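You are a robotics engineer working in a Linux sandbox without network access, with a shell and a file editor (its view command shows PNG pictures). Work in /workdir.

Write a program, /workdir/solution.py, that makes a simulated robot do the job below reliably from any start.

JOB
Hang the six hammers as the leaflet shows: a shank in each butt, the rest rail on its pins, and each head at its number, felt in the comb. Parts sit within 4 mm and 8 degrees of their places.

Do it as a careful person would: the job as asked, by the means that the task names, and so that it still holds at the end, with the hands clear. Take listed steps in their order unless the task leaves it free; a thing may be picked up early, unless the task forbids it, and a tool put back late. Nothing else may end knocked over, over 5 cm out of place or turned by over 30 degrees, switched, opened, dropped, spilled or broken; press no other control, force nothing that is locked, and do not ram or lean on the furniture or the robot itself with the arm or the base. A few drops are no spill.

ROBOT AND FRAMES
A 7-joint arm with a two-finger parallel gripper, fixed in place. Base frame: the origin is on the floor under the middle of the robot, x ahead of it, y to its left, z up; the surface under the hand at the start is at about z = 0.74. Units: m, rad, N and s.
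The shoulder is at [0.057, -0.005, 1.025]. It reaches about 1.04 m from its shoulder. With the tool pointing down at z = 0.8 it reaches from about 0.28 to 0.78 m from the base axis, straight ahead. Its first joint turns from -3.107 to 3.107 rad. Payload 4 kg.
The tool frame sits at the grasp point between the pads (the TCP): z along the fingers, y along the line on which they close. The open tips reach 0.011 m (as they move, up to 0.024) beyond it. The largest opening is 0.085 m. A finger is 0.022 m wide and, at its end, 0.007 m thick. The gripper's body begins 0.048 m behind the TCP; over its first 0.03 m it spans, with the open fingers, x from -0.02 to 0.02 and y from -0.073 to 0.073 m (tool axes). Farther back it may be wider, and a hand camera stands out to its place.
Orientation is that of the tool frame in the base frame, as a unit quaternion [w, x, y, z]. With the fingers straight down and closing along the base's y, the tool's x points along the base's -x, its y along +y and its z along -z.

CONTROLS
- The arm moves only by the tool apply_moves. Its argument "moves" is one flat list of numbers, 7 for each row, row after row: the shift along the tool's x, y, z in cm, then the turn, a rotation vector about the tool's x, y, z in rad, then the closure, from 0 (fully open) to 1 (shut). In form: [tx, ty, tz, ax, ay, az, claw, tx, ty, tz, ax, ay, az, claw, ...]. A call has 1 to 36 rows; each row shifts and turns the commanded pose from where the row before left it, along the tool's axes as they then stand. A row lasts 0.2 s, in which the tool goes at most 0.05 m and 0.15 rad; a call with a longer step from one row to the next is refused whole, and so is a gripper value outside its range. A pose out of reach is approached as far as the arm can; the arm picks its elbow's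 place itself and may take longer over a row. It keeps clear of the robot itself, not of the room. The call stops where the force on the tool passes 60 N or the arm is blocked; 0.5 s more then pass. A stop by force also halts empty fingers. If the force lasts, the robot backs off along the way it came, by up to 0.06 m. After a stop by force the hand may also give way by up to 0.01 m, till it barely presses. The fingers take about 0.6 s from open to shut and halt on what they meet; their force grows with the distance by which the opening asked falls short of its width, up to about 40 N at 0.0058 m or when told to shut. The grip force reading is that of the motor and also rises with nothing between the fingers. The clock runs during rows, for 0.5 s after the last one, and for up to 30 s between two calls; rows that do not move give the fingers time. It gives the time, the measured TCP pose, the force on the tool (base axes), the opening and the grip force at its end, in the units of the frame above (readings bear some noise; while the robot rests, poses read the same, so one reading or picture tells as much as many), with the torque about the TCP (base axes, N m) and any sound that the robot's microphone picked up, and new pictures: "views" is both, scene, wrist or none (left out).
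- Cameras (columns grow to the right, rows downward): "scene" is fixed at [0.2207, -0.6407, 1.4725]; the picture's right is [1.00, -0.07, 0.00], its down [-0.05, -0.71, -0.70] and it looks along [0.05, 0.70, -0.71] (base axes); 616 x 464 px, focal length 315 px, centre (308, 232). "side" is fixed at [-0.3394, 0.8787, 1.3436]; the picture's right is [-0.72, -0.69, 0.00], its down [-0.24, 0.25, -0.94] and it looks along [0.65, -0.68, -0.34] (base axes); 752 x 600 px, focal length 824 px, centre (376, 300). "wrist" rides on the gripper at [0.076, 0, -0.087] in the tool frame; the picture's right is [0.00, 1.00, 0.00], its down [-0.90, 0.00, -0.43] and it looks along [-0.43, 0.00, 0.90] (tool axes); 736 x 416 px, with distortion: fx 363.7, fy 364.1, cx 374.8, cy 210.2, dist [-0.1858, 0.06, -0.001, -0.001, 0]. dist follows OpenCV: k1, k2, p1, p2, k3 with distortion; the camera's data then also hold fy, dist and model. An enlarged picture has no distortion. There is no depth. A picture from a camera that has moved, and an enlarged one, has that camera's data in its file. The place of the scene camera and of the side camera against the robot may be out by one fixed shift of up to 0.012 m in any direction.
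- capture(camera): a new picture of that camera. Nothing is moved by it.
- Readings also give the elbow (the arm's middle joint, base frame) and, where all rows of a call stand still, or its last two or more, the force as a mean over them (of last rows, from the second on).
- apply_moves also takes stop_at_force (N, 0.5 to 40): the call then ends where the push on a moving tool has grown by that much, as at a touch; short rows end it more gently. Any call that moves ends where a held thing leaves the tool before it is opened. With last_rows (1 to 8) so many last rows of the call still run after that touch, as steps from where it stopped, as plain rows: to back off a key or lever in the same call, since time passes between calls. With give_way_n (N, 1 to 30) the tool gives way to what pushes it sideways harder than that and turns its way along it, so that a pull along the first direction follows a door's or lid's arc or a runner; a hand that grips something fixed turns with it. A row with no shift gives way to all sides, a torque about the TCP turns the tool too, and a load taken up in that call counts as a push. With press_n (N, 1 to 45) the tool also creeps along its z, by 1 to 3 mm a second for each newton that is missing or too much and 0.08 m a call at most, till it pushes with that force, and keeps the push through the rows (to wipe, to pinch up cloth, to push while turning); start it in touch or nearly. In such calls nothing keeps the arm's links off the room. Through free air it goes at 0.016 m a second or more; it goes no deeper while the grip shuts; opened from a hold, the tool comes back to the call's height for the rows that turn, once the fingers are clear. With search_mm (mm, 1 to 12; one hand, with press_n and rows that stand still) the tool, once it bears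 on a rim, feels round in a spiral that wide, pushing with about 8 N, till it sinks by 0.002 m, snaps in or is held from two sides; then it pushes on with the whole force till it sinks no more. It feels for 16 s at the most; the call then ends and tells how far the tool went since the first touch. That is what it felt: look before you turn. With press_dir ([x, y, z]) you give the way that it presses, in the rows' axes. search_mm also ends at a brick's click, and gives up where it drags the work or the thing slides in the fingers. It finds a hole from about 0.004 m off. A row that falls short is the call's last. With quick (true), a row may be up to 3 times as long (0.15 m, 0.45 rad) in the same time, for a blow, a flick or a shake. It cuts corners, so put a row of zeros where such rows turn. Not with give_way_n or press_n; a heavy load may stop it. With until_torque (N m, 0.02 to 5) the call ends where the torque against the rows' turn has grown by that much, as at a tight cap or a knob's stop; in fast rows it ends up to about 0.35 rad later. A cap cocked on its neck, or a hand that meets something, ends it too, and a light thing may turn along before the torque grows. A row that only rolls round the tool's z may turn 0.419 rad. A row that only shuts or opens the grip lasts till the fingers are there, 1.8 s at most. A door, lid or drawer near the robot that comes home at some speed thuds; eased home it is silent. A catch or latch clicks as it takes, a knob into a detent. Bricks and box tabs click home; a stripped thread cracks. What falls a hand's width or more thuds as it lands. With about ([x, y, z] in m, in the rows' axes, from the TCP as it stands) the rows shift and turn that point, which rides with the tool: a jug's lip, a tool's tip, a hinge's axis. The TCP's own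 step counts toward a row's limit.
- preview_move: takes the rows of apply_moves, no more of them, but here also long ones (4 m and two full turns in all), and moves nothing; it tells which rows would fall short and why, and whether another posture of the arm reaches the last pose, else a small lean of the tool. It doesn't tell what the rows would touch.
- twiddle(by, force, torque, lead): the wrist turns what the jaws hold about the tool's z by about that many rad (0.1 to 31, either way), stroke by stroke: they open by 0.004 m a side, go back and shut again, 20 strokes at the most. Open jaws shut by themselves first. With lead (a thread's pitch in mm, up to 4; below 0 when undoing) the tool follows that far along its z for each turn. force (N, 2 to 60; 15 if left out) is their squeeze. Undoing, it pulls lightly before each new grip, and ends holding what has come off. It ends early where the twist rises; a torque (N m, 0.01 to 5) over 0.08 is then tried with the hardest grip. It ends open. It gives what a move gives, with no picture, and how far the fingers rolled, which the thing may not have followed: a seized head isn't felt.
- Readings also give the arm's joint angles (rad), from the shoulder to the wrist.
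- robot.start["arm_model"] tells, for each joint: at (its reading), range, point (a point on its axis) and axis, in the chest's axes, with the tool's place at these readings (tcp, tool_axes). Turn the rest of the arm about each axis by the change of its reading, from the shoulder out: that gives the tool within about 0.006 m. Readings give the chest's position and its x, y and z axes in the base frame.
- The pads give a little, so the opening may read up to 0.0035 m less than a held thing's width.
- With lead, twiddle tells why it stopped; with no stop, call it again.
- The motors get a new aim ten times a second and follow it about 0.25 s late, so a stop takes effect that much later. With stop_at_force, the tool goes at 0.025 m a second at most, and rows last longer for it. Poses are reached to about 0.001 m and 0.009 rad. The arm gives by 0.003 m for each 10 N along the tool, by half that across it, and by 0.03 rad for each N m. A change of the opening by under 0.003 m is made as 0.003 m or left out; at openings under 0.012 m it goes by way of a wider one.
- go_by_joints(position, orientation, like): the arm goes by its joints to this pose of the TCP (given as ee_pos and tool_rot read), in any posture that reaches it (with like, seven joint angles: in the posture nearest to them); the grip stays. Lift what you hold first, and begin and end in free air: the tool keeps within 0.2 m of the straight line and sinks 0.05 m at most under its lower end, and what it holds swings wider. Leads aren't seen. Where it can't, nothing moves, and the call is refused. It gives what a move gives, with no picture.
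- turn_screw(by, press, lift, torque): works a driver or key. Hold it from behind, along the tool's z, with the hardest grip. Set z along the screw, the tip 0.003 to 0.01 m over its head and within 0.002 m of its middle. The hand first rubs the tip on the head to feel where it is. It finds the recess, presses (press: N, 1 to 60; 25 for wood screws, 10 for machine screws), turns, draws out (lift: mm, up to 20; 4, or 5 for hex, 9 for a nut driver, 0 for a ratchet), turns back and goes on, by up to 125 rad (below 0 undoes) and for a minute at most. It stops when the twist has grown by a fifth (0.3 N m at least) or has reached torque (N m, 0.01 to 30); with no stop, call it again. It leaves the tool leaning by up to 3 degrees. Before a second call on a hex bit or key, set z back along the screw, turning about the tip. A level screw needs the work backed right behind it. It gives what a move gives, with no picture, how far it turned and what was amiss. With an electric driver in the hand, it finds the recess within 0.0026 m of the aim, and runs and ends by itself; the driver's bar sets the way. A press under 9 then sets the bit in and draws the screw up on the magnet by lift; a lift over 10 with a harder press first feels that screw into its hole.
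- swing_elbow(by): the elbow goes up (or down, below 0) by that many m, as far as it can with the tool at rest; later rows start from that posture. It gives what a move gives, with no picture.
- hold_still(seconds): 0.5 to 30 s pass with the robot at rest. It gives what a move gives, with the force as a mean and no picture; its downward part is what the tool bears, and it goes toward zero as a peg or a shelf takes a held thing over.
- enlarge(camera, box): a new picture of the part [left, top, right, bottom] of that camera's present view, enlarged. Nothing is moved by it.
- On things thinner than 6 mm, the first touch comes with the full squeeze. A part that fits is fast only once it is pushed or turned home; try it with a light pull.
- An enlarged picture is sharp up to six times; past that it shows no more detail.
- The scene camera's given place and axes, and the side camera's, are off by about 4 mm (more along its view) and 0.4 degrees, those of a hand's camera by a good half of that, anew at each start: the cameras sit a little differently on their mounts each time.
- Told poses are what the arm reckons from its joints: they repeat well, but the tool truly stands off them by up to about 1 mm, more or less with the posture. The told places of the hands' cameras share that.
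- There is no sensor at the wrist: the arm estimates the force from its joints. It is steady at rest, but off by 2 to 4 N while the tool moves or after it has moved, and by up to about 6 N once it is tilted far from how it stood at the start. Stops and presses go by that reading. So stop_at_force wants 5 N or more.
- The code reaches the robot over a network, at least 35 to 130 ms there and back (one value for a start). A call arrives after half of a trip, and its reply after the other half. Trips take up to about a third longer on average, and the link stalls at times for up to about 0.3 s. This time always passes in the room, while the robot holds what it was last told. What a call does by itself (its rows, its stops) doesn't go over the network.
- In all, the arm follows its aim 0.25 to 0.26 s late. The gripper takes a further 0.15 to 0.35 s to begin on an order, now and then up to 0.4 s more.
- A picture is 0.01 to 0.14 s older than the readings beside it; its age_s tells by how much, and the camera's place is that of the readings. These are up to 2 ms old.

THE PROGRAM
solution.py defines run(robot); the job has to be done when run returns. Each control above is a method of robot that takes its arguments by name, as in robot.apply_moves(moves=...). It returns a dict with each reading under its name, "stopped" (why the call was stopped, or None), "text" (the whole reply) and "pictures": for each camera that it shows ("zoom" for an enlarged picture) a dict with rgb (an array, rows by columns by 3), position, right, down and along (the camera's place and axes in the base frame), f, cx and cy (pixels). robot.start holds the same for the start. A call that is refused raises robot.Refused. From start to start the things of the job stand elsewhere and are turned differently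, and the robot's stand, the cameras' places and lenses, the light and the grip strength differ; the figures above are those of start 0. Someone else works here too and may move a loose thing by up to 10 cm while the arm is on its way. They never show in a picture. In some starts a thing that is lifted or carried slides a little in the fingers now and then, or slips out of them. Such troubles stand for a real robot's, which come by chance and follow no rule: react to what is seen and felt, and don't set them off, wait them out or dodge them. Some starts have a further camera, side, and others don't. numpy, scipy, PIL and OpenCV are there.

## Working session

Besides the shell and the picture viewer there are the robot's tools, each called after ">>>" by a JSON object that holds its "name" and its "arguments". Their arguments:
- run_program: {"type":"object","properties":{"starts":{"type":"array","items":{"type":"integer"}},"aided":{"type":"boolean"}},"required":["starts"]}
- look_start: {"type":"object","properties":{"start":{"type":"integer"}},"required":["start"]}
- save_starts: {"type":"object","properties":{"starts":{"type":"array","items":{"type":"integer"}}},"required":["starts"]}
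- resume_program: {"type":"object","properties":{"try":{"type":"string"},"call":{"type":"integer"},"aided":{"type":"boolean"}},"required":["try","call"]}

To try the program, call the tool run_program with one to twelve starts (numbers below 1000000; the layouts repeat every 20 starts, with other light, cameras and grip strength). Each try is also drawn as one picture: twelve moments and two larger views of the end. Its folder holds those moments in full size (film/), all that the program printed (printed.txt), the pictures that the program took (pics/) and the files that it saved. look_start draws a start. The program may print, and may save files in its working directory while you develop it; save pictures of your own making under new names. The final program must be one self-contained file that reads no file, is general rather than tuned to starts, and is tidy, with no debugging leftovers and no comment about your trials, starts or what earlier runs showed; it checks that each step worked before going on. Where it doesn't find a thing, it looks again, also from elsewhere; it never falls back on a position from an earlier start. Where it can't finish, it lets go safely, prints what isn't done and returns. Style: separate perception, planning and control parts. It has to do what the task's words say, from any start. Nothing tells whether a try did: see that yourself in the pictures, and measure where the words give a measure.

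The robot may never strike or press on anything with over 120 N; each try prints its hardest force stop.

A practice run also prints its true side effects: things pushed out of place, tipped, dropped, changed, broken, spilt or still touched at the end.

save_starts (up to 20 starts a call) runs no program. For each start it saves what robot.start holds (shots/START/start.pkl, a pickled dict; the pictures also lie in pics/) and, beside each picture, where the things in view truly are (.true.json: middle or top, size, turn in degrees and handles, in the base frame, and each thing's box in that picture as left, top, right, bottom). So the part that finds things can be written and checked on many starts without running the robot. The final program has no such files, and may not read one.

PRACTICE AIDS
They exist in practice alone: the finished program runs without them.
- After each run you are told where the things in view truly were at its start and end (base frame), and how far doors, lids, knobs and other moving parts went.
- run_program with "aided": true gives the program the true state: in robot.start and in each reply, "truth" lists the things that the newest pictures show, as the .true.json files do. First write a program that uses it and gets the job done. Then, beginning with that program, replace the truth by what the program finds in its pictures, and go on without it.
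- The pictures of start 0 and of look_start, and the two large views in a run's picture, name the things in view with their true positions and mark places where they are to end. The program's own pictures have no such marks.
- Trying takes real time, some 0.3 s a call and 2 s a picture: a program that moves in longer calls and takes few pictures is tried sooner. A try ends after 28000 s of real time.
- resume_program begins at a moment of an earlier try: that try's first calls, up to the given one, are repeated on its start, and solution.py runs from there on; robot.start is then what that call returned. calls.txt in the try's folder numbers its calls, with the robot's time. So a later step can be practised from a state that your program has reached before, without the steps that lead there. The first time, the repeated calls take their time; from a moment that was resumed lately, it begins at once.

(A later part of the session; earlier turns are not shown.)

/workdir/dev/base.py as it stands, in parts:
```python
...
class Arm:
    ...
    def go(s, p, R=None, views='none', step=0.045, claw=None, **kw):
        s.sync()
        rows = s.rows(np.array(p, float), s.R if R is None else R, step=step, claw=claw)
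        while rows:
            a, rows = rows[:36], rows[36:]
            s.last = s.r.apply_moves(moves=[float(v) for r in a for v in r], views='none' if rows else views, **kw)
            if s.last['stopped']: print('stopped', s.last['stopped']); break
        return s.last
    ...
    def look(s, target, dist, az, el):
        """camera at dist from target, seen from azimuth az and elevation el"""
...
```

View /workdir/runs/003_start0/film.png

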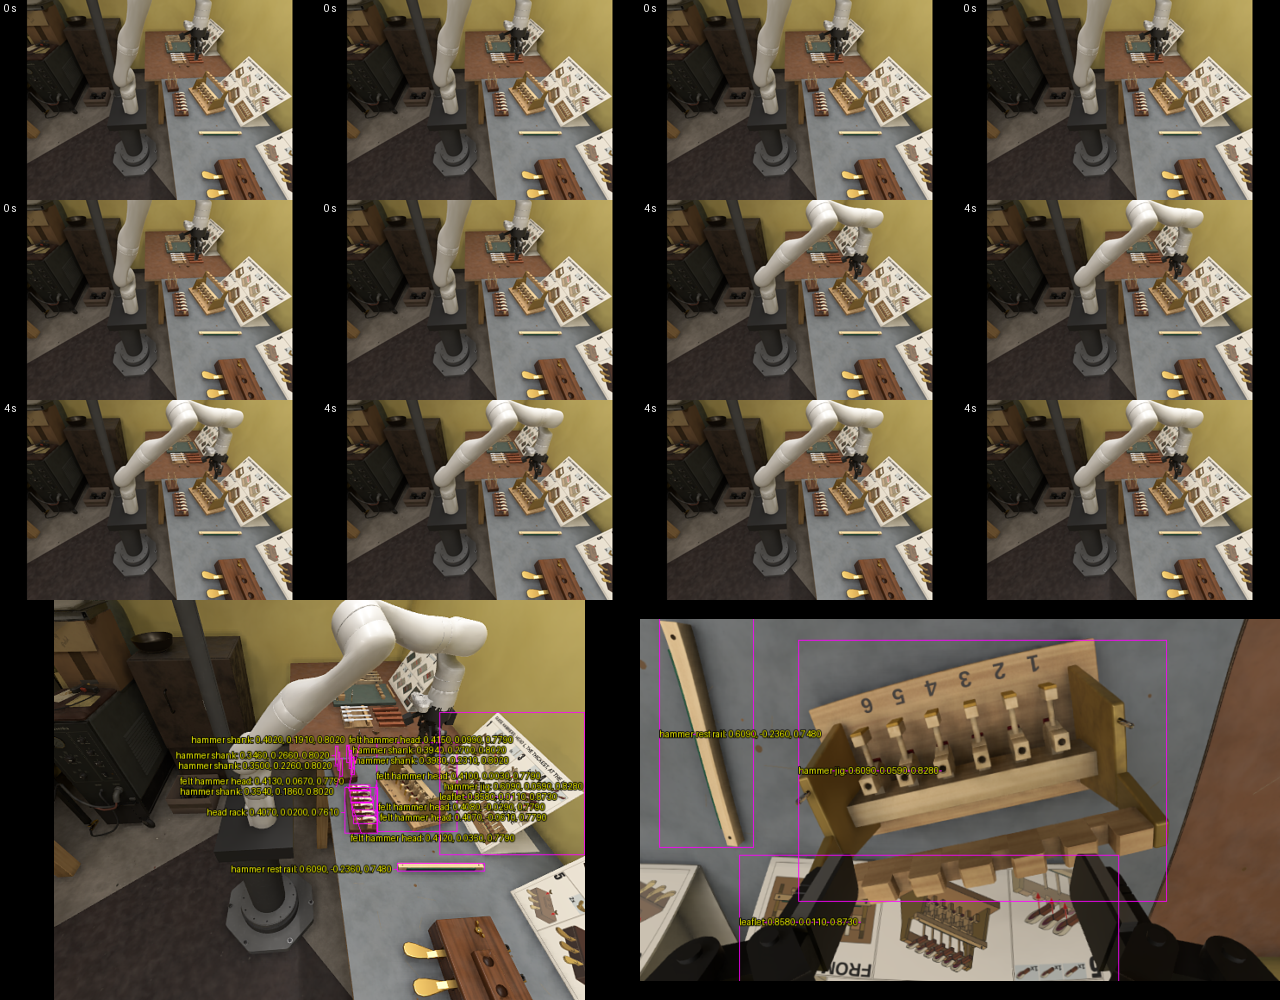

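View /workdir/runs/003_start0/pics/001_zoom.png

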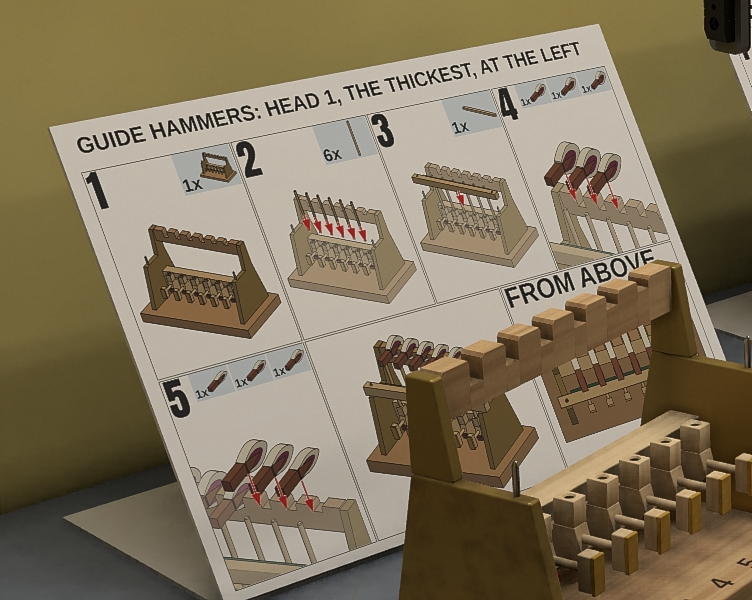

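View /workdir/runs/003_start0/pics/002_wrist.png

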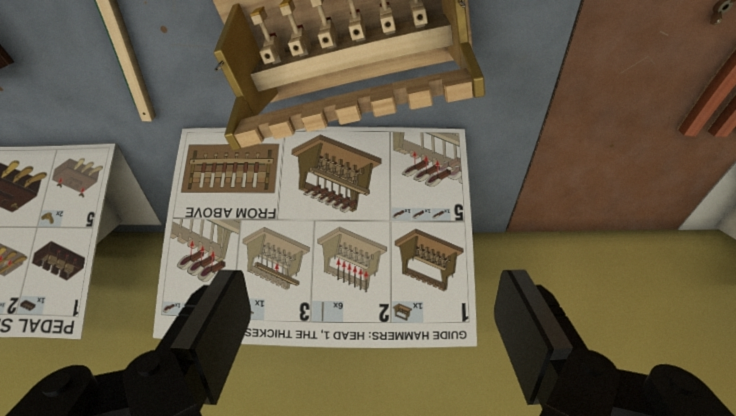

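View /workdir/runs/003_start0/pics/007_zoom.png

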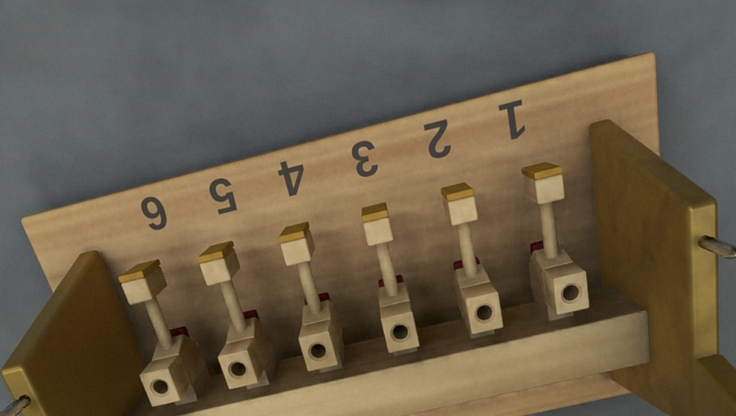

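```bash
cd /workdir; cat >> dev/base.py <<'E'

def project(pic, P):
    P = np.atleast_2d(P) - pic['position']
    x, y, z = P @ pic['right'], P @ pic['down'], P @ pic['along']
    x, y = x / z, y / z
    if pic.get('dist') is not None:
        k1, k2, p1, p2, k3 = pic['dist']; r2 = x * x + y * y
        g = 1 + r2 * (k1 + r2 * (k2 + r2 * k3))
        x, y = x * g + 2 * p1 * x * y + p2 * (r2 + 2 * x * x), y * g + p1 * (r2 + 2 * y * y) + 2 * p2 * x * y
    return np.c_[pic['f'] * x + pic['cx'], pic.get('fy', pic['f']) * y + pic['cy']]
def zoom(robot, k, c=(374.8, 210.2), camera='wrist'):
    w, h = 368 / k, 208 / k
    return robot.enlarge(camera=camera, box=[c[0] - w, c[1] - h, c[0] + w, c[1] + h])['pictures']['zoom']
E
cat > dev/e2.py <<'E'
def run(robot):
    a = Arm(robot)
    p, R = a.look([0.85, 0.03, 0.89], 0.33, np.pi, np.radians(45))
    r = a.go(p, R, views='wrist'); print(r['text'])
    for c in [(460,90),(300,90),(380,90),(460,200),(380,200),(300,200)]:
        zoom(robot, 3.2, c)
    J = np.array([0.609, 0.059, 0.83])
    for az, el, d in [(194, 60, .3), (194, 35, .33), (194, 88, .3), (140, 50, .33), (250, 50, .33), (284, 30, .36), (110, 35, .36)]:
        p, R = a.look(J, d, np.radians(az), np.radians(el))
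        a.go([a.p[0], a.p[1], max(a.p[2], 1.08)])
        a.go([p[0], p[1], max(p[2], 1.08)], R)
        r = a.go(p, R, views='wrist'); print(az, el, p, r['ee_pos'])
        zoom(robot, 1.8, (375, 170))
    H = np.array([0.41, 0.02, 0.78])
    for az, el, d in [(177, 88, .22), (177, 55, .22), (267, 40, .3), (100, 45, .33)]:
        p, R = a.look(H, d, np.radians(az), np.radians(el))
        a.go([a.p[0], a.p[1], max(a.p[2], 1.05)])
        a.go([p[0], p[1], max(p[2], 1.05)], R)
        r = a.go(p, R, views='wrist'); print(az, el, p, r['ee_pos'])
        zoom(robot, 2, (375, 200))
E
cat dev/base.py dev/e2.py > solution.py
```

```text
(no output)
```

>>> {"name": "run_program", "arguments": {"starts": [0]}}

```text
start 0: the program ran to its end; ended at 53 s after 51 calls; force stops 0; side effects: none; picture: runs/004_start0/film.png
truly, at the start (base frame, m): hammer jig middle [0.609, 0.059, 0.828], turned -76.0 degrees; hammer shank middle [0.346, 0.266, 0.802], turned -85.0 degrees; felt hammer head middle [0.413, 0.067, 0.779], turned -93.0 degrees; hammer shank middle [0.394, 0.27, 0.802], turned -85.0 degrees; felt hammer head middle [0.407, -0.061, 0.779], turned -93.0 degrees; hammer shank middle [0.35, 0.226, 0.802], turned -85.0 degrees; felt hammer head middle [0.41, 0.003, 0.779], turned -93.0 degrees; hammer shank middle [0.398, 0.231, 0.802], turned -85.0 degrees; felt hammer head middle [0.415, 0.099, 0.779], turned -93.0 degrees; hammer shank middle [0.354, 0.186, 0.802], turned -85.0 degrees; felt hammer head middle [0.408, -0.029, 0.779], turned -93.0 degrees; hammer shank middle [0.402, 0.191, 0.802], turned -85.0 degrees; felt hammer head middle [0.412, 0.035, 0.779], turned -93.0 degrees; hammer rest rail middle [0.609, -0.236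, 0.748], turned 176.0 degrees; head rack middle [0.407, 0.02, 0.761], turned -93.0 degrees; shank stand middle [0.374, 0.228, 0.755], turned -85.0 degrees
truly, at the end (base frame, m): hammer jig middle [0.609, 0.059, 0.828], turned -76.0 degrees; hammer shank middle [0.346, 0.266, 0.802], turned -85.0 degrees; felt hammer head middle [0.413, 0.067, 0.779], turned -93.0 degrees; hammer shank middle [0.394, 0.27, 0.802], turned -85.0 degrees; felt hammer head middle [0.407, -0.061, 0.779], turned -93.0 degrees; hammer shank middle [0.35, 0.226, 0.802], turned -85.0 degrees; felt hammer head middle [0.41, 0.003, 0.779], turned -93.0 degrees; hammer shank middle [0.398, 0.231, 0.802], turned -85.0 degrees; felt hammer head middle [0.415, 0.099, 0.779], turned -93.0 degrees; hammer shank middle [0.354, 0.186, 0.802], turned -85.0 degrees; felt hammer head middle [0.408, -0.029, 0.779], turned -93.0 degrees; hammer shank middle [0.402, 0.191, 0.802], turned -85.0 degrees; felt hammer head middle [0.412, 0.035, 0.779], turned -93.0 degrees; hammer rest rail middle [0.609, -0.236, 0.748], turned 176.0 degrees; shank stand middle [0.374, 0.228, 0.755], turned -85.0 degrees; head rack middle [0.407, 0.02, 0.761], turned -93.0 degrees
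time_s: 1.8
ee_pos: [0.718, 0.0295, 1.0673]
tool_rot: [0.167, 0.001, 0.986, 0.0]
ft_force: [-1.5, -0.1, -1.0]
ft_torque: [-0.08, -0.34, -0.1]
opening: 0.0852
finger_force: 0.0
joint angles: [-0.297, 0.742, -0.853, 0.962, 0.658, 1.316, 2.758]
elbow: [0.3261, -0.0892, 1.338]
joints allow a turn about the tool's z of: [6.283, -0.349]
chest position: [-0.0001, 0.0, 1.0249]
chest axes: [[1.0, 0.0, 0.0], [0.0, 1.0, 0.0], [0.0, 0.0, 1.0]]
194 60 [0.54382267 0.04274947 1.00928043] [0.5427, 0.0429, 1.0092]
194 35 [0.45256811 0.01999715 0.98130215] [0.4527, 0.0203, 0.9809]
194 88 [0.63311878 0.06501349 1.01983087] [0.5988, 0.056, 1.0745]
140 50 [0.51970412 0.13392814 1.01787368] [0.5186, 0.134, 1.0181]
250 50 [ 0.56913157 -0.05053761  1.01787368] [0.5578, -0.0122, 1.0769]
284 30 [ 0.65732994 -0.13484078  0.98167508] [0.5579, -0.0149, 1.076]
110 35 [0.54545423 0.23359056 0.99850945] [0.5451, 0.2343, 0.9988]
177 88 [0.43761121 0.01855296 0.8898796 ] [0.4378, 0.0176, 0.8888]
177 55 [0.373394   0.02191844 0.88721157] [0.3724, 0.0225, 0.8872]
267 40 [ 0.40348736 -0.10426862  0.9254941 ] [0.3941, -0.0677, 1.0475]
100 45 [0.38699193 0.15048524 0.95699924] [0.3867, 0.1503, 0.9567]
```

```bash
cd /workdir; ls runs/004_start0/pics/*.png; cat > dev/mont.py <<'E'
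import sys, cv2, numpy as np
# usage: mont.py out cols scale [r] files...
out, cols, sc = sys.argv[1], int(sys.argv[2]), float(sys.argv[3]); fs = sys.argv[4:]
rot = fs[0]=='r'
if rot: fs=fs[1:]
ims=[]
for f in fs:
    im=cv2.imread(f)
    if rot: im=im[::-1,::-1].copy()
    im=cv2.resize(im,(int(736*sc),int(416*sc)),interpolation=cv2.INTER_AREA if sc<1 else cv2.INTER_CUBIC)
    cv2.putText(im,f.split('/')[-1][:-4],(3,14),0,0.5,(0,255,255),1)
    ims.append(im)
while len(ims)%cols: ims.append(ims[0]*0)
cv2.imwrite(out,np.vstack([np.hstack(ims[i:i+cols]) for i in range(0,len(ims),cols)]))
E
python3 dev/mont.py /tmp/a.png 2 1 r runs/004_start0/pics/00[2-7]_zoom.png
```

```text
runs/004_start0/pics/000_scene.png
runs/004_start0/pics/000_side.png
runs/004_start0/pics/000_wrist.png
runs/004_start0/pics/001_wrist.png
runs/004_start0/pics/002_zoom.png
runs/004_start0/pics/003_zoom.png
runs/004_start0/pics/004_zoom.png
runs/004_start0/pics/005_zoom.png
runs/004_start0/pics/006_zoom.png
runs/004_start0/pics/007_zoom.png
runs/004_start0/pics/010_wrist.png
runs/004_start0/pics/012_zoom.png
runs/004_start0/pics/015_wrist.png
runs/004_start0/pics/016_zoom.png
runs/004_start0/pics/020_wrist.png
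runs/004_start0/pics/021_zoom.png
runs/004_start0/pics/025_wrist.png
runs/004_start0/pics/026_zoom.png
runs/004_start0/pics/030_wrist.png
runs/004_start0/pics/031_zoom.png
runs/004_start0/pics/034_wrist.png
runs/004_start0/pics/035_zoom.png
runs/004_start0/pics/039_wrist.png
runs/004_start0/pics/040_zoom.png
runs/004_start0/pics/043_wrist.png
runs/004_start0/pics/045_zoom.png
runs/004_start0/pics/048_wrist.png
runs/004_start0/pics/049_zoom.png
runs/004_start0/pics/053_wrist.png
runs/004_start0/pics/054_zoom.png
runs/004_start0/pics/058_wrist.png
runs/004_start0/pics/059_zoom.png
```

View /tmp/a.png

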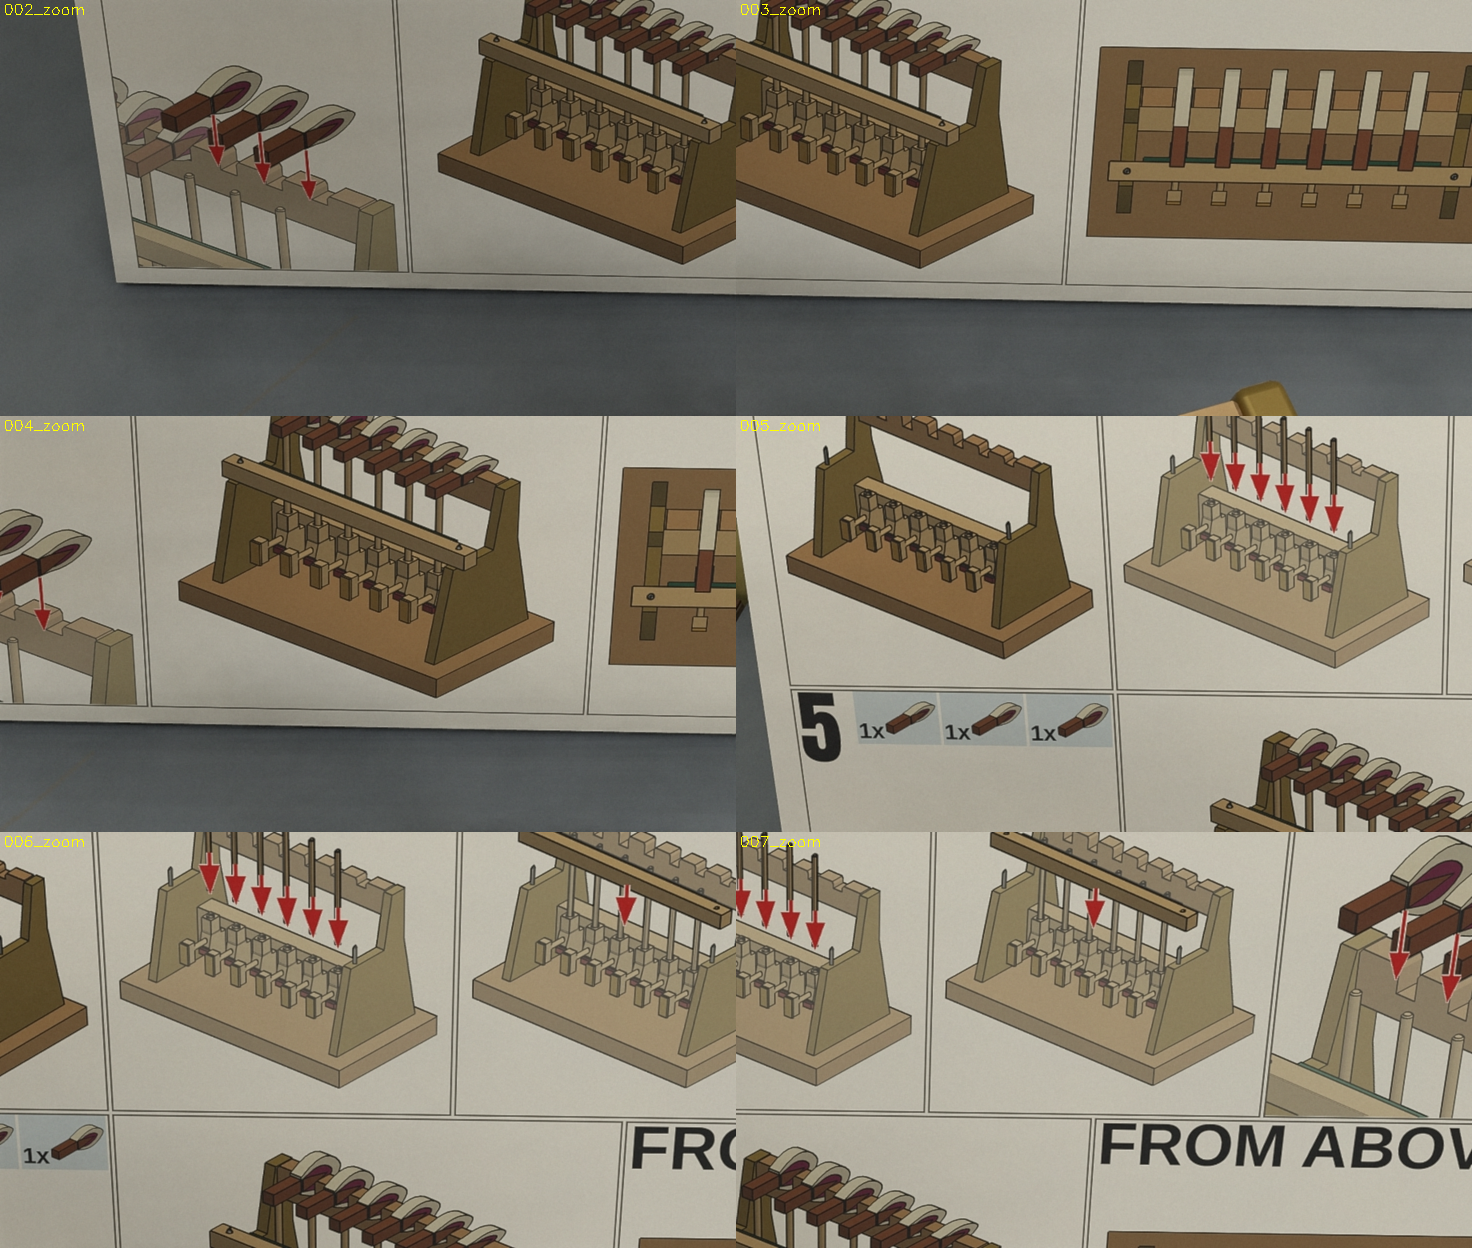

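```bash
cd /workdir; P=runs/004_start0/pics; python3 dev/mont.py /tmp/a.png 2 1 r $P/012_zoom.png $P/016_zoom.png $P/021_zoom.png $P/026_zoom.png $P/031_zoom.png $P/040_zoom.png;  python3 dev/mont.py /tmp/b.png 2 1 r $P/045_zoom.png $P/049_zoom.png $P/054_zoom.png $P/059_zoom.png
```

```text
(no output)
```

View /tmp/a.png

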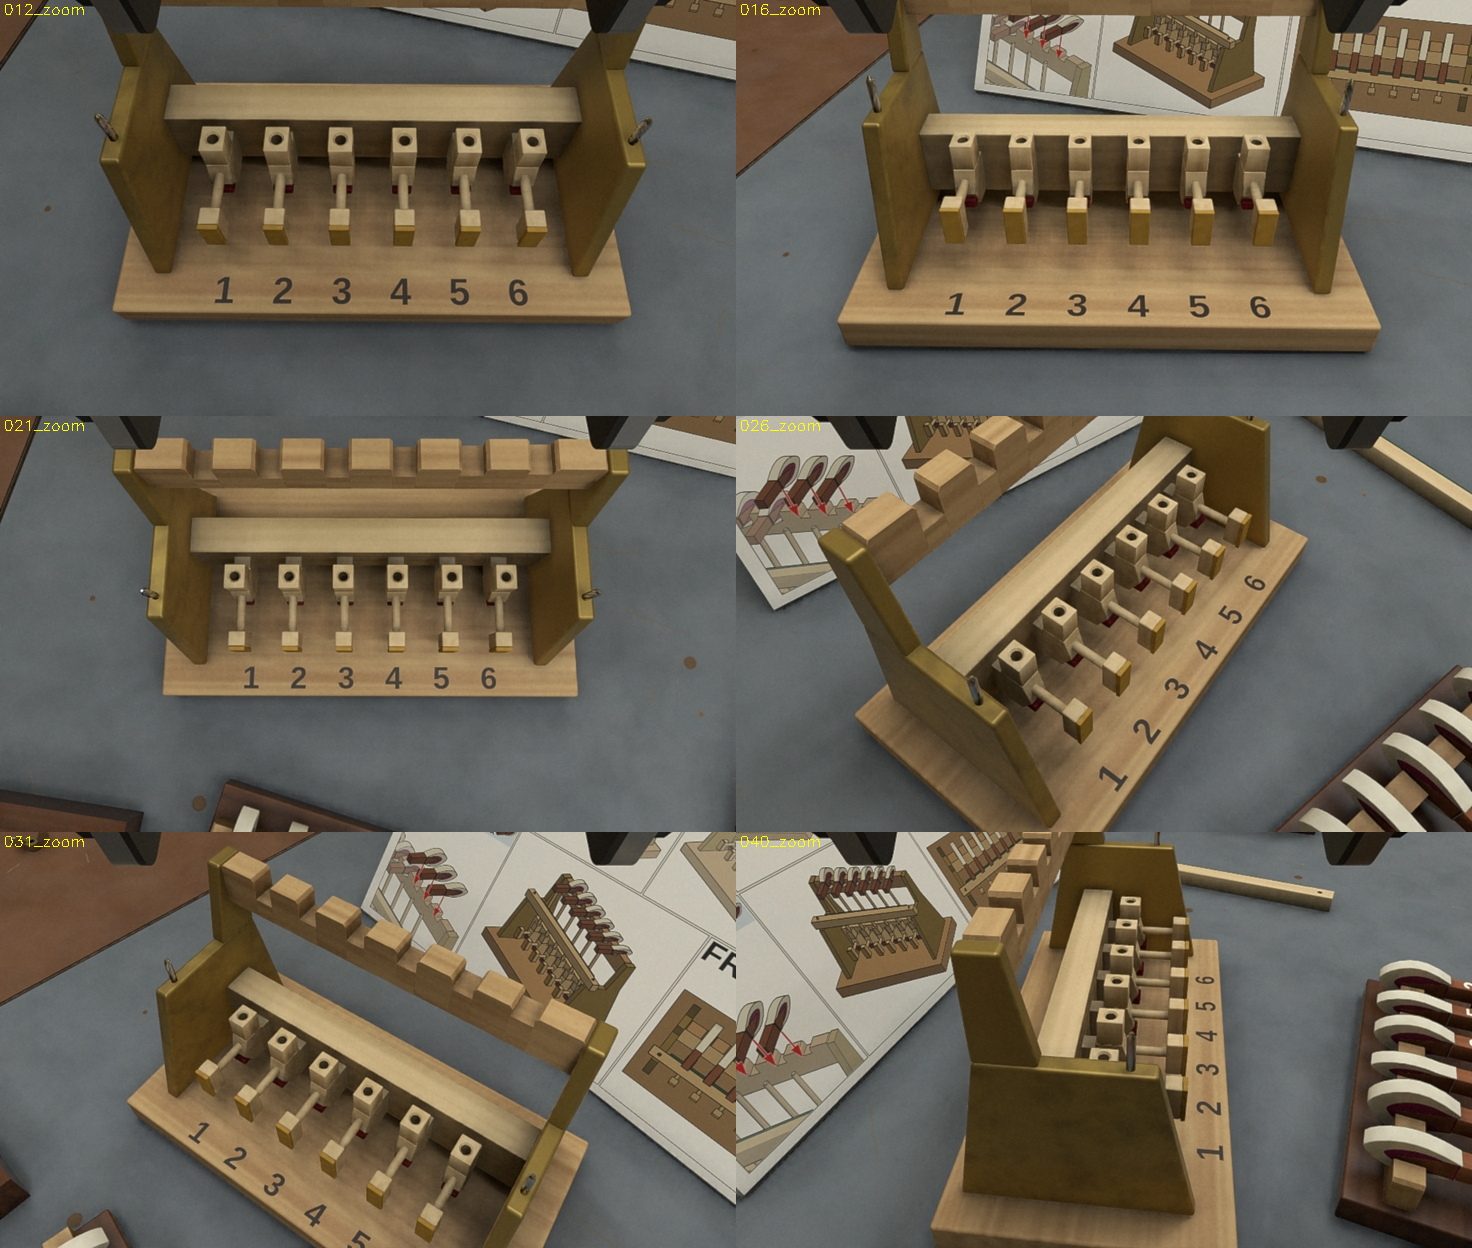

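View /tmp/b.png

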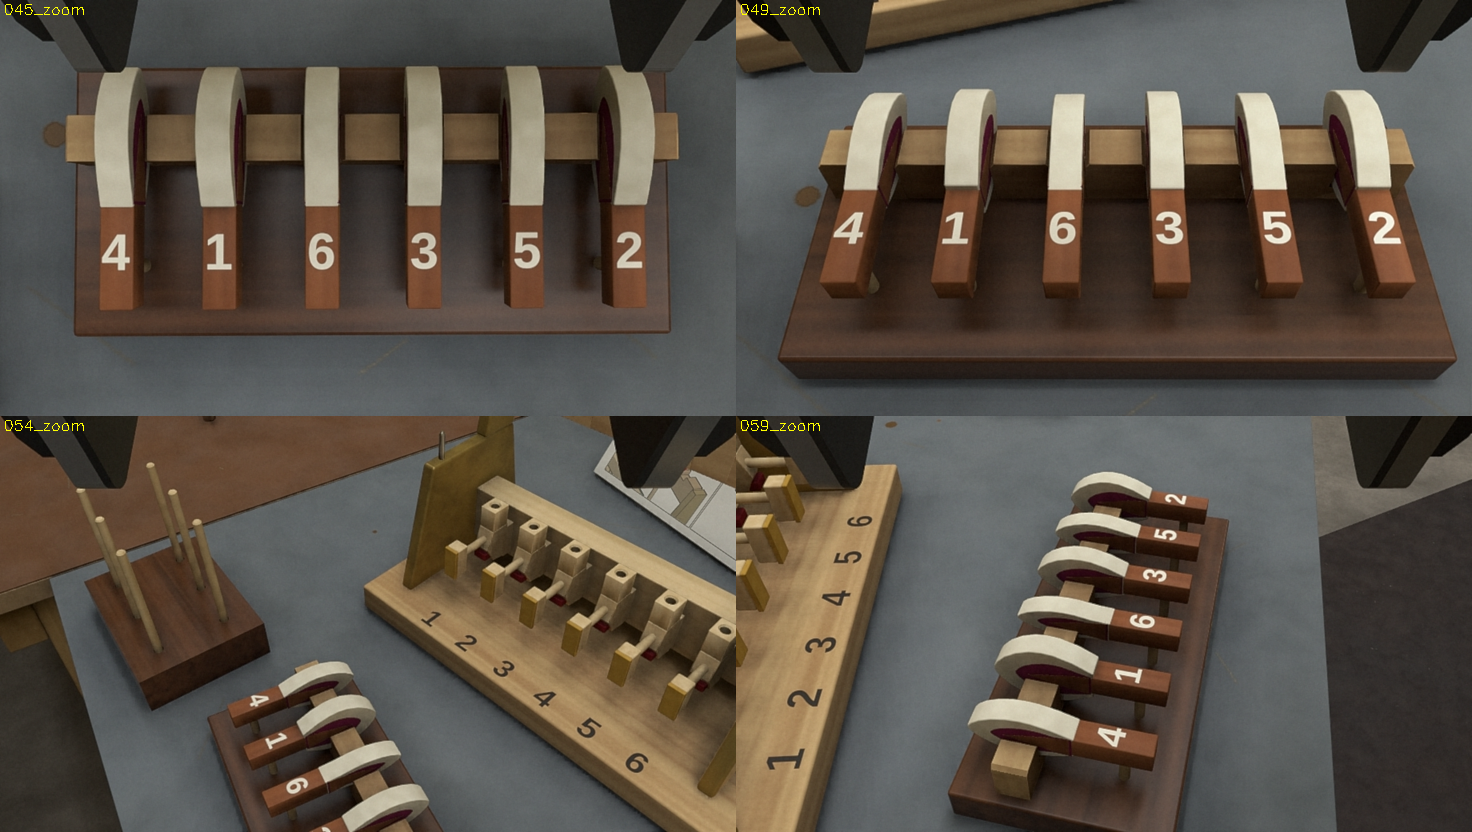

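```bash
cd /workdir; cat runs/004_start0/pics/012_zoom.json; echo; cat runs/004_start0/pics/010_wrist.json; echo; cat > /tmp/k.py <<'E'
import pickle, numpy as np, cv2
from scipy.spatial.transform import Rotation as Rot
np.set_printoptions(precision=4,suppress=True)
ims=[]
for i in range(20):
    s=pickle.load(open(f'shots/{i}/start.pkl','rb'))
    m=s['arm_model']; P=np.array(m['point']); A=np.array(m['axis'])
    q=s['tool_rot']; R=Rot.from_quat([q[1],q[2],q[3],q[0]]).as_matrix()
    w=s['pictures']['wrist']
    print(i,np.array(s['joint angles']), np.linalg.norm(P[3]-P[1]).round(4),np.linalg.norm(P[5]-P[3]).round(4),np.linalg.norm(m['tcp']-P[5]).round(4), R.T@(w['position']-s['ee_pos']), R.T@w['along'], w['cx'],w['cy'],w['dist'][0])
    ims.append(cv2.resize(w['rgb'][255:345,200:270],None,fx=3,fy=3,interpolation=cv2.INTER_CUBIC))
cv2.imwrite('/tmp/a.png',np.vstack([np.hstack(ims[i*7:i*7+7]) for i in range(2)])[...,::-1])
E
python3 /tmp/k.py
```

```text
{"position": [0.4628, 0.0231, 1.0899], "right": [-0.2425, 0.9701, 0.0012], "down": [0.8419, 0.2099, 0.4971], "along": [0.482, 0.1216, -0.8677], "f": 596.5, "cx": 366.5, "cy": 281.6, "age_s": 0.034}
{"position": [0.4628, 0.0232, 1.0899], "right": [-0.2431, 0.97, 0.0011], "down": [0.8422, 0.2105, 0.4963], "along": [0.4812, 0.1216, -0.8681], "f": 363.7, "cx": 374.8, "cy": 210.2, "fy": 364.1, "dist": [-0.1858, 0.06, -0.001, -0.001, 0], "model": "radial", "age_s": 0.031}
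0 [-0.557  0.358 -1.042  1.384  0.307  1.573  2.684] 0.4208 0.3145 0.3095 [ 0.0757 -0.0001 -0.0866] [-0.4297  0.0016  0.903 ] 374.8 210.2 -0.1858
1 [ 0.908  0.054 -0.005  1.599  0.     1.487  2.231] 0.4208 0.3144 0.3095 [ 0.0756  0.0006 -0.0864] [-0.4303 -0.0011  0.9027] 374.8 210.2 -0.1858
2 [ 0.62   0.515 -0.129  1.225  0.065  1.405  2.398] 0.4208 0.3145 0.3095 [ 0.0759  0.0003 -0.0863] [-0.4318 -0.0009  0.9019] 374.8 210.2 -0.1858
3 [ 1.019  0.271 -0.031  1.635  0.009  1.236  2.089] 0.4208 0.3144 0.3095 [ 0.0756 -0.0002 -0.0864] [-0.4302 -0.0018  0.9028] 374.8 210.2 -0.1858
4 [-0.035  0.213  0.365  1.456 -0.077  1.487 -2.742] 0.4208 0.3144 0.3095 [ 0.0752  0.     -0.0865] [-0.4302 -0.0019  0.9027] 374.8 210.2 -0.1858
5 [ 2.149 -0.857  1.351  1.649  0.838  1.684  2.356] 0.4209 0.3144 0.3095 [ 0.0756 -0.0001 -0.0859] [-0.4305 -0.0003  0.9026] 374.8 210.2 -0.1858
6 [-0.07   0.229 -0.679  1.63   0.147  1.332  2.51 ] 0.4208 0.3144 0.3095 [ 0.0754  0.0002 -0.0863] [-0.4303  0.0009  0.9028] 374.8 210.2 -0.1858
7 [-0.284  0.243  0.525  1.372 -0.12   1.559 -2.342] 0.4207 0.3144 0.3095 [ 0.0761  0.0005 -0.0863] [-0.4315  0.0012  0.9021] 374.8 210.2 -0.1858
8 [ 2.213 -0.871  1.318  1.627  0.848  1.728  2.292] 0.4209 0.3144 0.3095 [ 0.0761  0.0003 -0.0864] [-0.4299  0.0022  0.9028] 374.8 210.2 -0.1858
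9 [-0.182  0.485  0.592  1.354 -0.269  1.381 -2.37 ] 0.4208 0.3145 0.3095 [ 0.0761 -0.0002 -0.0865] [-0.4317  0.0011  0.902 ] 374.8 210.2 -0.1858
10 [-0.178  0.469  0.627  1.229 -0.269  1.525 -2.379] 0.4208 0.3145 0.3095 [ 0.0755 -0.0006 -0.0861] [-0.4303 -0.0012  0.9027] 374.8 210.2 -0.1858
11 [-0.691  0.449 -1.124  1.614  0.414  1.342  2.655] 0.4208 0.3144 0.3095 [ 0.075  -0.0003 -0.0864] [-0.4292 -0.0006  0.9032] 374.8 210.2 -0.1858
12 [ 0.176  0.279  0.782  1.576 -0.199  1.368 -2.517] 0.4208 0.3144 0.3095 [ 0.0761  0.     -0.0865] [-0.4298 -0.0001  0.9029] 374.8 210.2 -0.1858
13 [-0.009  0.246  0.483  1.44  -0.113  1.484 -2.651] 0.4207 0.3144 0.3095 [ 0.076  -0.0001 -0.0861] [-0.4308 -0.0011  0.9025] 374.8 210.2 -0.1858
14 [-0.532  0.494 -1.124  1.574  0.452  1.361  2.501] 0.4209 0.3144 0.3095 [ 0.076   0.0005 -0.0861] [-0.4317  0.0012  0.9019] 374.8 210.2 -0.1858
15 [-0.827  0.661 -1.592  1.463  0.665  1.669  2.449] 0.4209 0.3144 0.3095 [ 0.0754  0.0005 -0.0866] [-0.4309 -0.0024  0.9024] 374.8 210.2 -0.1858
16 [ 0.909  0.297 -0.035  1.588  0.01   1.257  2.196] 0.4208 0.3144 0.3095 [ 0.076   0.     -0.0864] [-0.4294 -0.0008  0.9031] 374.8 210.2 -0.1858
17 [ 0.983  0.567  1.637  1.587 -0.567  1.592 -2.489] 0.4208 0.3145 0.3095 [ 0.0757  0.0003 -0.0867] [-0.4298 -0.0016  0.903 ] 374.8 210.2 -0.1858
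18 [-0.824  0.667 -1.595  1.466  0.67   1.667  2.438] 0.4208 0.3143 0.3095 [ 0.0755 -0.0001 -0.0864] [-0.432  -0.0001  0.9018] 374.8 210.2 -0.1858
19 [ 0.745  0.246 -0.031  1.433  0.007  1.461  2.365] 0.4208 0.3143 0.3095 [ 0.0755 -0.0004 -0.0864] [-0.4295  0.0013  0.9031] 374.8 210.2 -0.1858
```

```bash
cd /workdir; cat > dev/base.py <<'E'
import numpy as np, cv2, pickle, json
from scipy.spatial.transform import Rotation as Rot
np.set_printoptions(precision=4, suppress=True, linewidth=160)

def qmat(q):
    return Rot.from_quat([q[1], q[2], q[3], q[0]]).as_matrix()
def matq(R):
    x, y, z, w = Rot.from_matrix(R).as_quat()
    return [float(w), float(x), float(y), float(z)]
def Rz(a): return Rot.from_rotvec([0, 0, a]).as_matrix()
def Ry(a): return Rot.from_rotvec([0, a, 0]).as_matrix()
def Rx(a): return Rot.from_rotvec([a, 0, 0]).as_matrix()
def wrap(a): return (a + np.pi) % (2 * np.pi) - np.pi
DOWN = np.diag([-1.0, 1.0, -1.0])
CAM_P = np.array([0.0757, 0, -0.0864])
CAM_R = np.c_[[0, 1, 0], [-0.9026, 0, -0.4305], [-0.4305, 0, 0.9026]]
SH = np.array([0.06, 0, 1.025])
def tool(yaw, tilt=0.0):
    """fingers lean toward heading yaw by tilt"""
    return Rz(yaw) @ Ry(-tilt) @ DOWN
def q7nom(p, R):
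    w = p - 0.3095 * R[:, 2] - SH
    d = min(np.linalg.norm(w), 0.73); u = w / np.linalg.norm(w)
    up = np.array([0, 0, 1.0]) - u[2] * u; up /= np.linalg.norm(up)
    a = (0.4208**2 - 0.3144**2 + d * d) / (2 * d)
    e = a * u + np.sqrt(0.4208**2 - a * a) * up
    f = R.T @ (u * d - e)
    return np.arctan2(f[1], f[0]), np.linalg.norm(w)

class Arm:
    def __init__(s, robot):
        s.r = robot; s.last = robot.start; s.claw = 0.0; s.log = []
        s.sync()
    def sync(s):
        s.p = np.array(s.last['ee_pos']); s.R = qmat(s.last['tool_rot'])
    def send(s, rows, views='none', **kw):
        while rows:
            a, rows = rows[:36], rows[36:]
            s.last = s.r.apply_moves(moves=[float(v) for r in a for v in r], views='none' if rows else views, **kw)
            if s.last['stopped']: print('stopped', s.last['stopped']); break
        return s.last
    def rows(s, p, R, step=0.045, turn=0.14, claw=None, spin=0):
        if claw is not None: s.claw = claw
        D = s.R.T @ R
        # swing-twist
        x, y, z, w = Rot.from_matrix(D).as_quat()
        tw = wrap(2 * np.arctan2(z, w))
        sw = Rot.from_matrix(D @ Rz(-tw)).as_rotvec()
        tw += 2 * np.pi * spin
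        n = max(1, int(np.ceil(max(np.linalg.norm(p - s.p) / step, np.hypot(np.linalg.norm(sw), tw) / turn))))
        R0, d, out = s.R, (p - s.p) / n, []
        for i in range(1, n + 1):
            Rn = R0 @ Rot.from_rotvec(sw * i / n).as_matrix() @ Rz(tw * i / n)
            out.append(list(s.R.T @ d * 100) + list(Rot.from_matrix(s.R.T @ Rn).as_rotvec()) + [s.claw])
            s.R = Rn
        s.p = np.array(p, float)
        return out
    def spin(s, p, R):
        q7 = s.last['joint angles'][6]
        n0 = q7nom(s.p, s.R)[0]; n0 = q7 + wrap(n0 - q7)
        x, y, z, w = Rot.from_matrix(s.R.T @ R).as_quat(); tw = wrap(2 * np.arctan2(z, w))
        n1 = q7nom(p, R)[0]; guess = n0 - tw; n1 = guess + wrap(n1 - guess)
        if abs(n1) > np.pi + 0.1: return int(np.sign(n1))
        return 0
    def go(s, p, R=None, views='none', step=0.045, claw=None, free=False, **kw):
        s.sync(); p = np.array(p, float); R = s.R if R is None else R
        sp = s.spin(p, R) if free else 0
        s.send(s.rows(p, R, step=step, claw=claw, spin=sp), views, **kw)
        s.err = np.array(s.last['ee_pos']) - p, Rot.from_matrix(qmat(s.last['tool_rot']) @ R.T).as_rotvec()
        return s.last
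    def over(s, p, R, z=1.05, **kw):
        s.sync()
        if s.p[2] < z - 0.01: s.go([s.p[0], s.p[1], z])
        s.go([p[0], p[1], max(p[2], z)], R, free=True)
        return s.go(p, R, **kw)
    def shot(s, name, k=1.0, c=(374.8, 210.2), camera='wrist'):
        W, H = {'wrist': (736, 416), 'side': (752, 600), 'scene': (616, 464)}[camera]
        if k == 1: pic = s.r.capture(camera=camera)['pictures'][camera]
        else:
            w, h = W / 2 / k, H / 2 / k
            c = (min(max(c[0], w), W - w), min(max(c[1], h), H - h))
            pic = s.r.enlarge(camera=camera, box=[c[0] - w, c[1] - h, c[0] + w, c[1] + h])['pictures']['zoom']
        pic = dict(pic, name=name, ee_pos=s.last['ee_pos'], tool_rot=s.last['tool_rot'], q=s.last['joint angles'], opening=s.last['opening'])
        s.log.append(pic); pickle.dump(pic, open('v%03d_%s.pkl' % (len(s.log), name), 'wb'))
        return pic
    def still(s, t=0.5):
        s.last = s.r.hold_still(seconds=t); return s.last

def look(target, dist, az, el):
    d = -np.array([np.cos(az) * np.cos(el), np.sin(az) * np.cos(el), np.sin(el)])
    right = np.array([np.sin(az), -np.cos(az), 0.0])
    R = Rot.from_matrix(np.c_[right, np.cross(d, right), d] @ CAM_R.T).as_matrix()
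    return np.array(target) - d * dist - R @ CAM_P, R

def project(pic, P):
    P = np.atleast_2d(P) - pic['position']
    x, y, z = P @ pic['right'], P @ pic['down'], P @ pic['along']
    x, y = x / z, y / z
    if pic.get('dist') is not None:
        k1, k2, p1, p2, k3 = pic['dist']; r2 = x * x + y * y
        g = 1 + r2 * (k1 + r2 * (k2 + r2 * k3))
        x, y = x * g + 2 * p1 * x * y + p2 * (r2 + 2 * x * x), y * g + p1 * (r2 + 2 * y * y) + 2 * p2 * x * y
    return np.c_[pic['f'] * x + pic['cx'], pic.get('fy', pic['f']) * y + pic['cy']]
E
cat > dev/e3.py <<'E'
def run(robot):
    a = Arm(robot)
    def view(name, T, d, az, el, k, z=1.05):
        p, R = look(T, d, np.radians(az), np.radians(el))
        r = a.over(p, R, z=z); e0 = a.err; r = a.still()
        pic = a.shot(name, k)
        Rt = qmat(r['tool_rot'])
        print(name, az, el, 'err', e0[0] * 1e3, (np.array(r['ee_pos']) - p) * 1e3, e0[1], 'q7', r['joint angles'][6], r['joint angles'][2], np.array(q7nom(p, R)), Rt.T @ (pic['position'] - r['ee_pos']), Rt.T @ pic['along'])
    J = np.array([0.609, 0.059, 0.84]); ex = Rz(np.radians(-76))[:, 0]
    for az, el, d in [(194, 65, .33), (194, 40, .33), (194, 82, .3), (150, 55, .33), (104, 65, .33), (104, 30, .36), (60, 70, .3), (-40, 75, .3), (284, 65, .33), (284, 30, .36), (240, 55, .33)]:
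        view('jig', J, d, az, el, 1.5)
    view('jigL', J - .08 * ex, .23, 194, 70, 2.2)
    view('jigR', J + .08 * ex, .23, 194, 70, 2.2)
    view('hole', J - [0, 0, .02], .23, 194, 82, 6)
    view('hole', J - [0, 0, .02], .23, 194, 55, 6)
    H = np.array([0.41, 0.02, 0.78])
    for az, el, d in [(177, 88, .25), (177, 55, .25), (267, 35, .25), (100, 55, .3), (220, 60, .25)]:
        view('rack', H, d, az, el, 1.7)
    view('head', [0.407, -0.061, 0.779], .2, 267, 25, 3.5)
    L = np.array([0.609, -0.236, 0.748])
    for az, el, d in [(266, 88, .25), (266, 50, .25), (176, 70, .25)]:
        view('rail', L, d, az, el, 1.5)
    view('railhole', L + [-.118, 0.008, 0.008], .18, 176, 88, 6)
    view('railhole', L + [-.118, 0.008, 0.008], .18, 176, 50, 4)
    S = np.array([0.374, 0.228, 0.80])
    for az, el, d in [(185, 85, .25), (185, 50, .25), (110, 45, .28), (250, 50, .28)]:
        view('stand', S, d, az, el, 1.7)
E
cat dev/base.py dev/e3.py > solution.py
```

```text
(no output)
```

>>> {"name": "run_program", "arguments": {"starts": [0]}}

```text
start 0: the program ran to its end; ended at 210 s after 149 calls; force stops 0; side effects: none; picture: runs/005_start0/film.png
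truly, at the start (base frame, m): hammer jig middle [0.609, 0.059, 0.828], turned -76.0 degrees; hammer shank middle [0.346, 0.266, 0.802], turned -85.0 degrees; felt hammer head middle [0.413, 0.067, 0.779], turned -93.0 degrees; hammer shank middle [0.394, 0.27, 0.802], turned -85.0 degrees; felt hammer head middle [0.407, -0.061, 0.779], turned -93.0 degrees; hammer shank middle [0.35, 0.226, 0.802], turned -85.0 degrees; felt hammer head middle [0.41, 0.003, 0.779], turned -93.0 degrees; hammer shank middle [0.398, 0.231, 0.802], turned -85.0 degrees; felt hammer head middle [0.415, 0.099, 0.779], turned -93.0 degrees; hammer shank middle [0.354, 0.186, 0.802], turned -85.0 degrees; felt hammer head middle [0.408, -0.029, 0.779], turned -93.0 degrees; hammer shank middle [0.402, 0.191, 0.802], turned -85.0 degrees; felt hammer head middle [0.412, 0.035, 0.779], turned -93.0 degrees; hammer rest rail middle [0.609, -0.236, 0.748], turned 176.0 degrees; head rack middle [0.407, 0.02, 0.761], turned -93.0 degrees; shank stand middle [0.374, 0.228, 0.755], turned -85.0 degrees
truly, at the end (base frame, m): hammer jig middle [0.609, 0.059, 0.828], turned -76.0 degrees; hammer shank middle [0.346, 0.266, 0.802], turned -85.0 degrees; felt hammer head middle [0.413, 0.067, 0.779], turned -93.0 degrees; hammer shank middle [0.394, 0.27, 0.802], turned -85.0 degrees; felt hammer head middle [0.407, -0.061, 0.779], turned -93.0 degrees; hammer shank middle [0.35, 0.226, 0.802], turned -85.0 degrees; felt hammer head middle [0.41, 0.003, 0.779], turned -93.0 degrees; hammer shank middle [0.398, 0.231, 0.802], turned -85.0 degrees; felt hammer head middle [0.415, 0.099, 0.779], turned -93.0 degrees; hammer shank middle [0.354, 0.186, 0.802], turned -85.0 degrees; felt hammer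 head middle [0.408, -0.029, 0.779], turned -93.0 degrees; hammer shank middle [0.402, 0.191, 0.802], turned -85.0 degrees; felt hammer head middle [0.412, 0.035, 0.779], turned -93.0 degrees; hammer rest rail middle [0.609, -0.236, 0.748], turned 176.0 degrees; shank stand middle [0.374, 0.228, 0.755], turned -85.0 degrees; head rack middle [0.407, 0.02, 0.761], turned -93.0 degrees
5 err [-0.6037 -0.7508  0.0315] [-0.3037 -0.7508  0.3315] [ 0.0007  0.0015 -0.0038] q7 2.95 -0.051 [2.9497 0.3122] [ 0.076  -0.0001 -0.0867] [-0.4293  0.0025  0.9032]
rack 267 35 err [-1.1571 -1.476   0.1264] [-1.0571 -1.476   0.5264] [0.0032 0.0012 0.003 ] q7 -0.546 0.33 [-0.6955  0.4273] [ 0.0758  0.0004 -0.0865] [-0.4319  0.0014  0.9019]
rack 100 55 err [ 0.3388 -0.6866 -0.8261] [ 0.3388 -0.6866 -0.5261] [ 0.0037  0.0005 -0.0012] q7 1.136 -0.272 [1.2086 0.4293] [ 0.0762 -0.0003 -0.0864] [-0.4298  0.0019  0.9029]
rack 220 60 err [-0.8492  0.7812 -0.3134] [-0.7492  0.7812 -0.2134] [-0.0034  0.0006  0.0048] q7 -2.281 0.089 [-2.3103  0.3601] [ 0.0763  0.0002 -0.0864] [-0.4319  0.0016  0.902 ]
head 267 25 err [-0.7468 -0.9009 -0.4083] [-0.5468 -0.9009 -0.0083] [ 0.0019 -0.0011  0.0009] q7 -0.45 0.075 [-0.4966  0.4694] [ 0.0759  0.0005 -0.0866] [-0.4314  0.0027  0.9021]
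rail 266 88 err [0.3691 0.1175 0.271 ] [ 0.0691 -0.0825  0.171 ] [-0.0033 -0.0018  0.0052] q7 -1.562 0.284 [-1.7195  0.585 ] [ 0.0754  0.     -0.0866] [-0.4321  0.001   0.9017]
rail 266 50 err [-0.2118  0.514   1.4815] [-0.1118  0.314   1.2815] [ 0.0026  0.0088 -0.0003] q7 -1.107 -0.29 [-0.9883  0.6756] [ 0.0756  0.0004 -0.0865] [-0.4309  0.0011  0.9024]
rail 176 70 err [-1.6118  0.1142  0.6335] [-1.7118  0.3142  0.3335] [-0.0051  0.0043  0.002 ] q7 -2.826 -0.007 [-2.8212  0.6322] [ 0.0757  0.0001 -0.0865] [-0.4299  0.0018  0.9029]
railhole 176 88 err [-5.0195  0.4013 -1.5716] [-5.0195  0.4013 -1.4716] [ 0.0056  0.0194 -0.0048] q7 -2.812 0.094 [-2.8592  0.6354] [ 0.0757  0.0001 -0.0862] [-0.429   0.0017  0.9033]
railhole 176 50 err [ 0.1285 -1.7495 -0.1954] [-0.0715 -1.0495 -0.2954] [-0.0013  0.0002  0.0011] q7 -2.309 0.03 [-2.3517  0.413 ] [ 0.0763  0.     -0.0865] [-0.4304  0.0014  0.9027]
stand 185 85 err [ 0.1108  0.4562 -0.0102] [0.1108 0.4562 0.2898] [ 0.0031  0.0006 -0.0024] q7 2.138 -1.176 [2.7783 0.5423] [ 0.0758  0.0001 -0.0863] [-0.4302  0.0012  0.9028]
stand 185 50 err [-0.2761 -0.2674 -0.4185] [-0.0761 -0.2674 -0.4185] [-0.0016  0.0041  0.0033] q7 1.669 -1.21 [2.1037 0.3411] [ 0.0765  0.0002 -0.0866] [-0.4314  0.0019  0.9022]
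stand 110 45 err [ 0.4462 -0.7926 -0.7165] [ 0.3462 -0.8926 -0.0165] [-0.0056 -0.0037  0.0049] q7 0.429 -0.778 [0.773  0.5268] [ 0.0762 -0.0004 -0.0865] [-0.4285  0.0021  0.9035]
stand 250 50 err [-0.4085 -0.1718 -0.5998] [-0.1085 -0.1718 -0.2998] [-0.0007  0.0027  0.0027] q7 -2.014 -0.168 [-2.004   0.3504] [ 0.076   0.0007 -0.0866] [-0.4322  0.001   0.9017]
```

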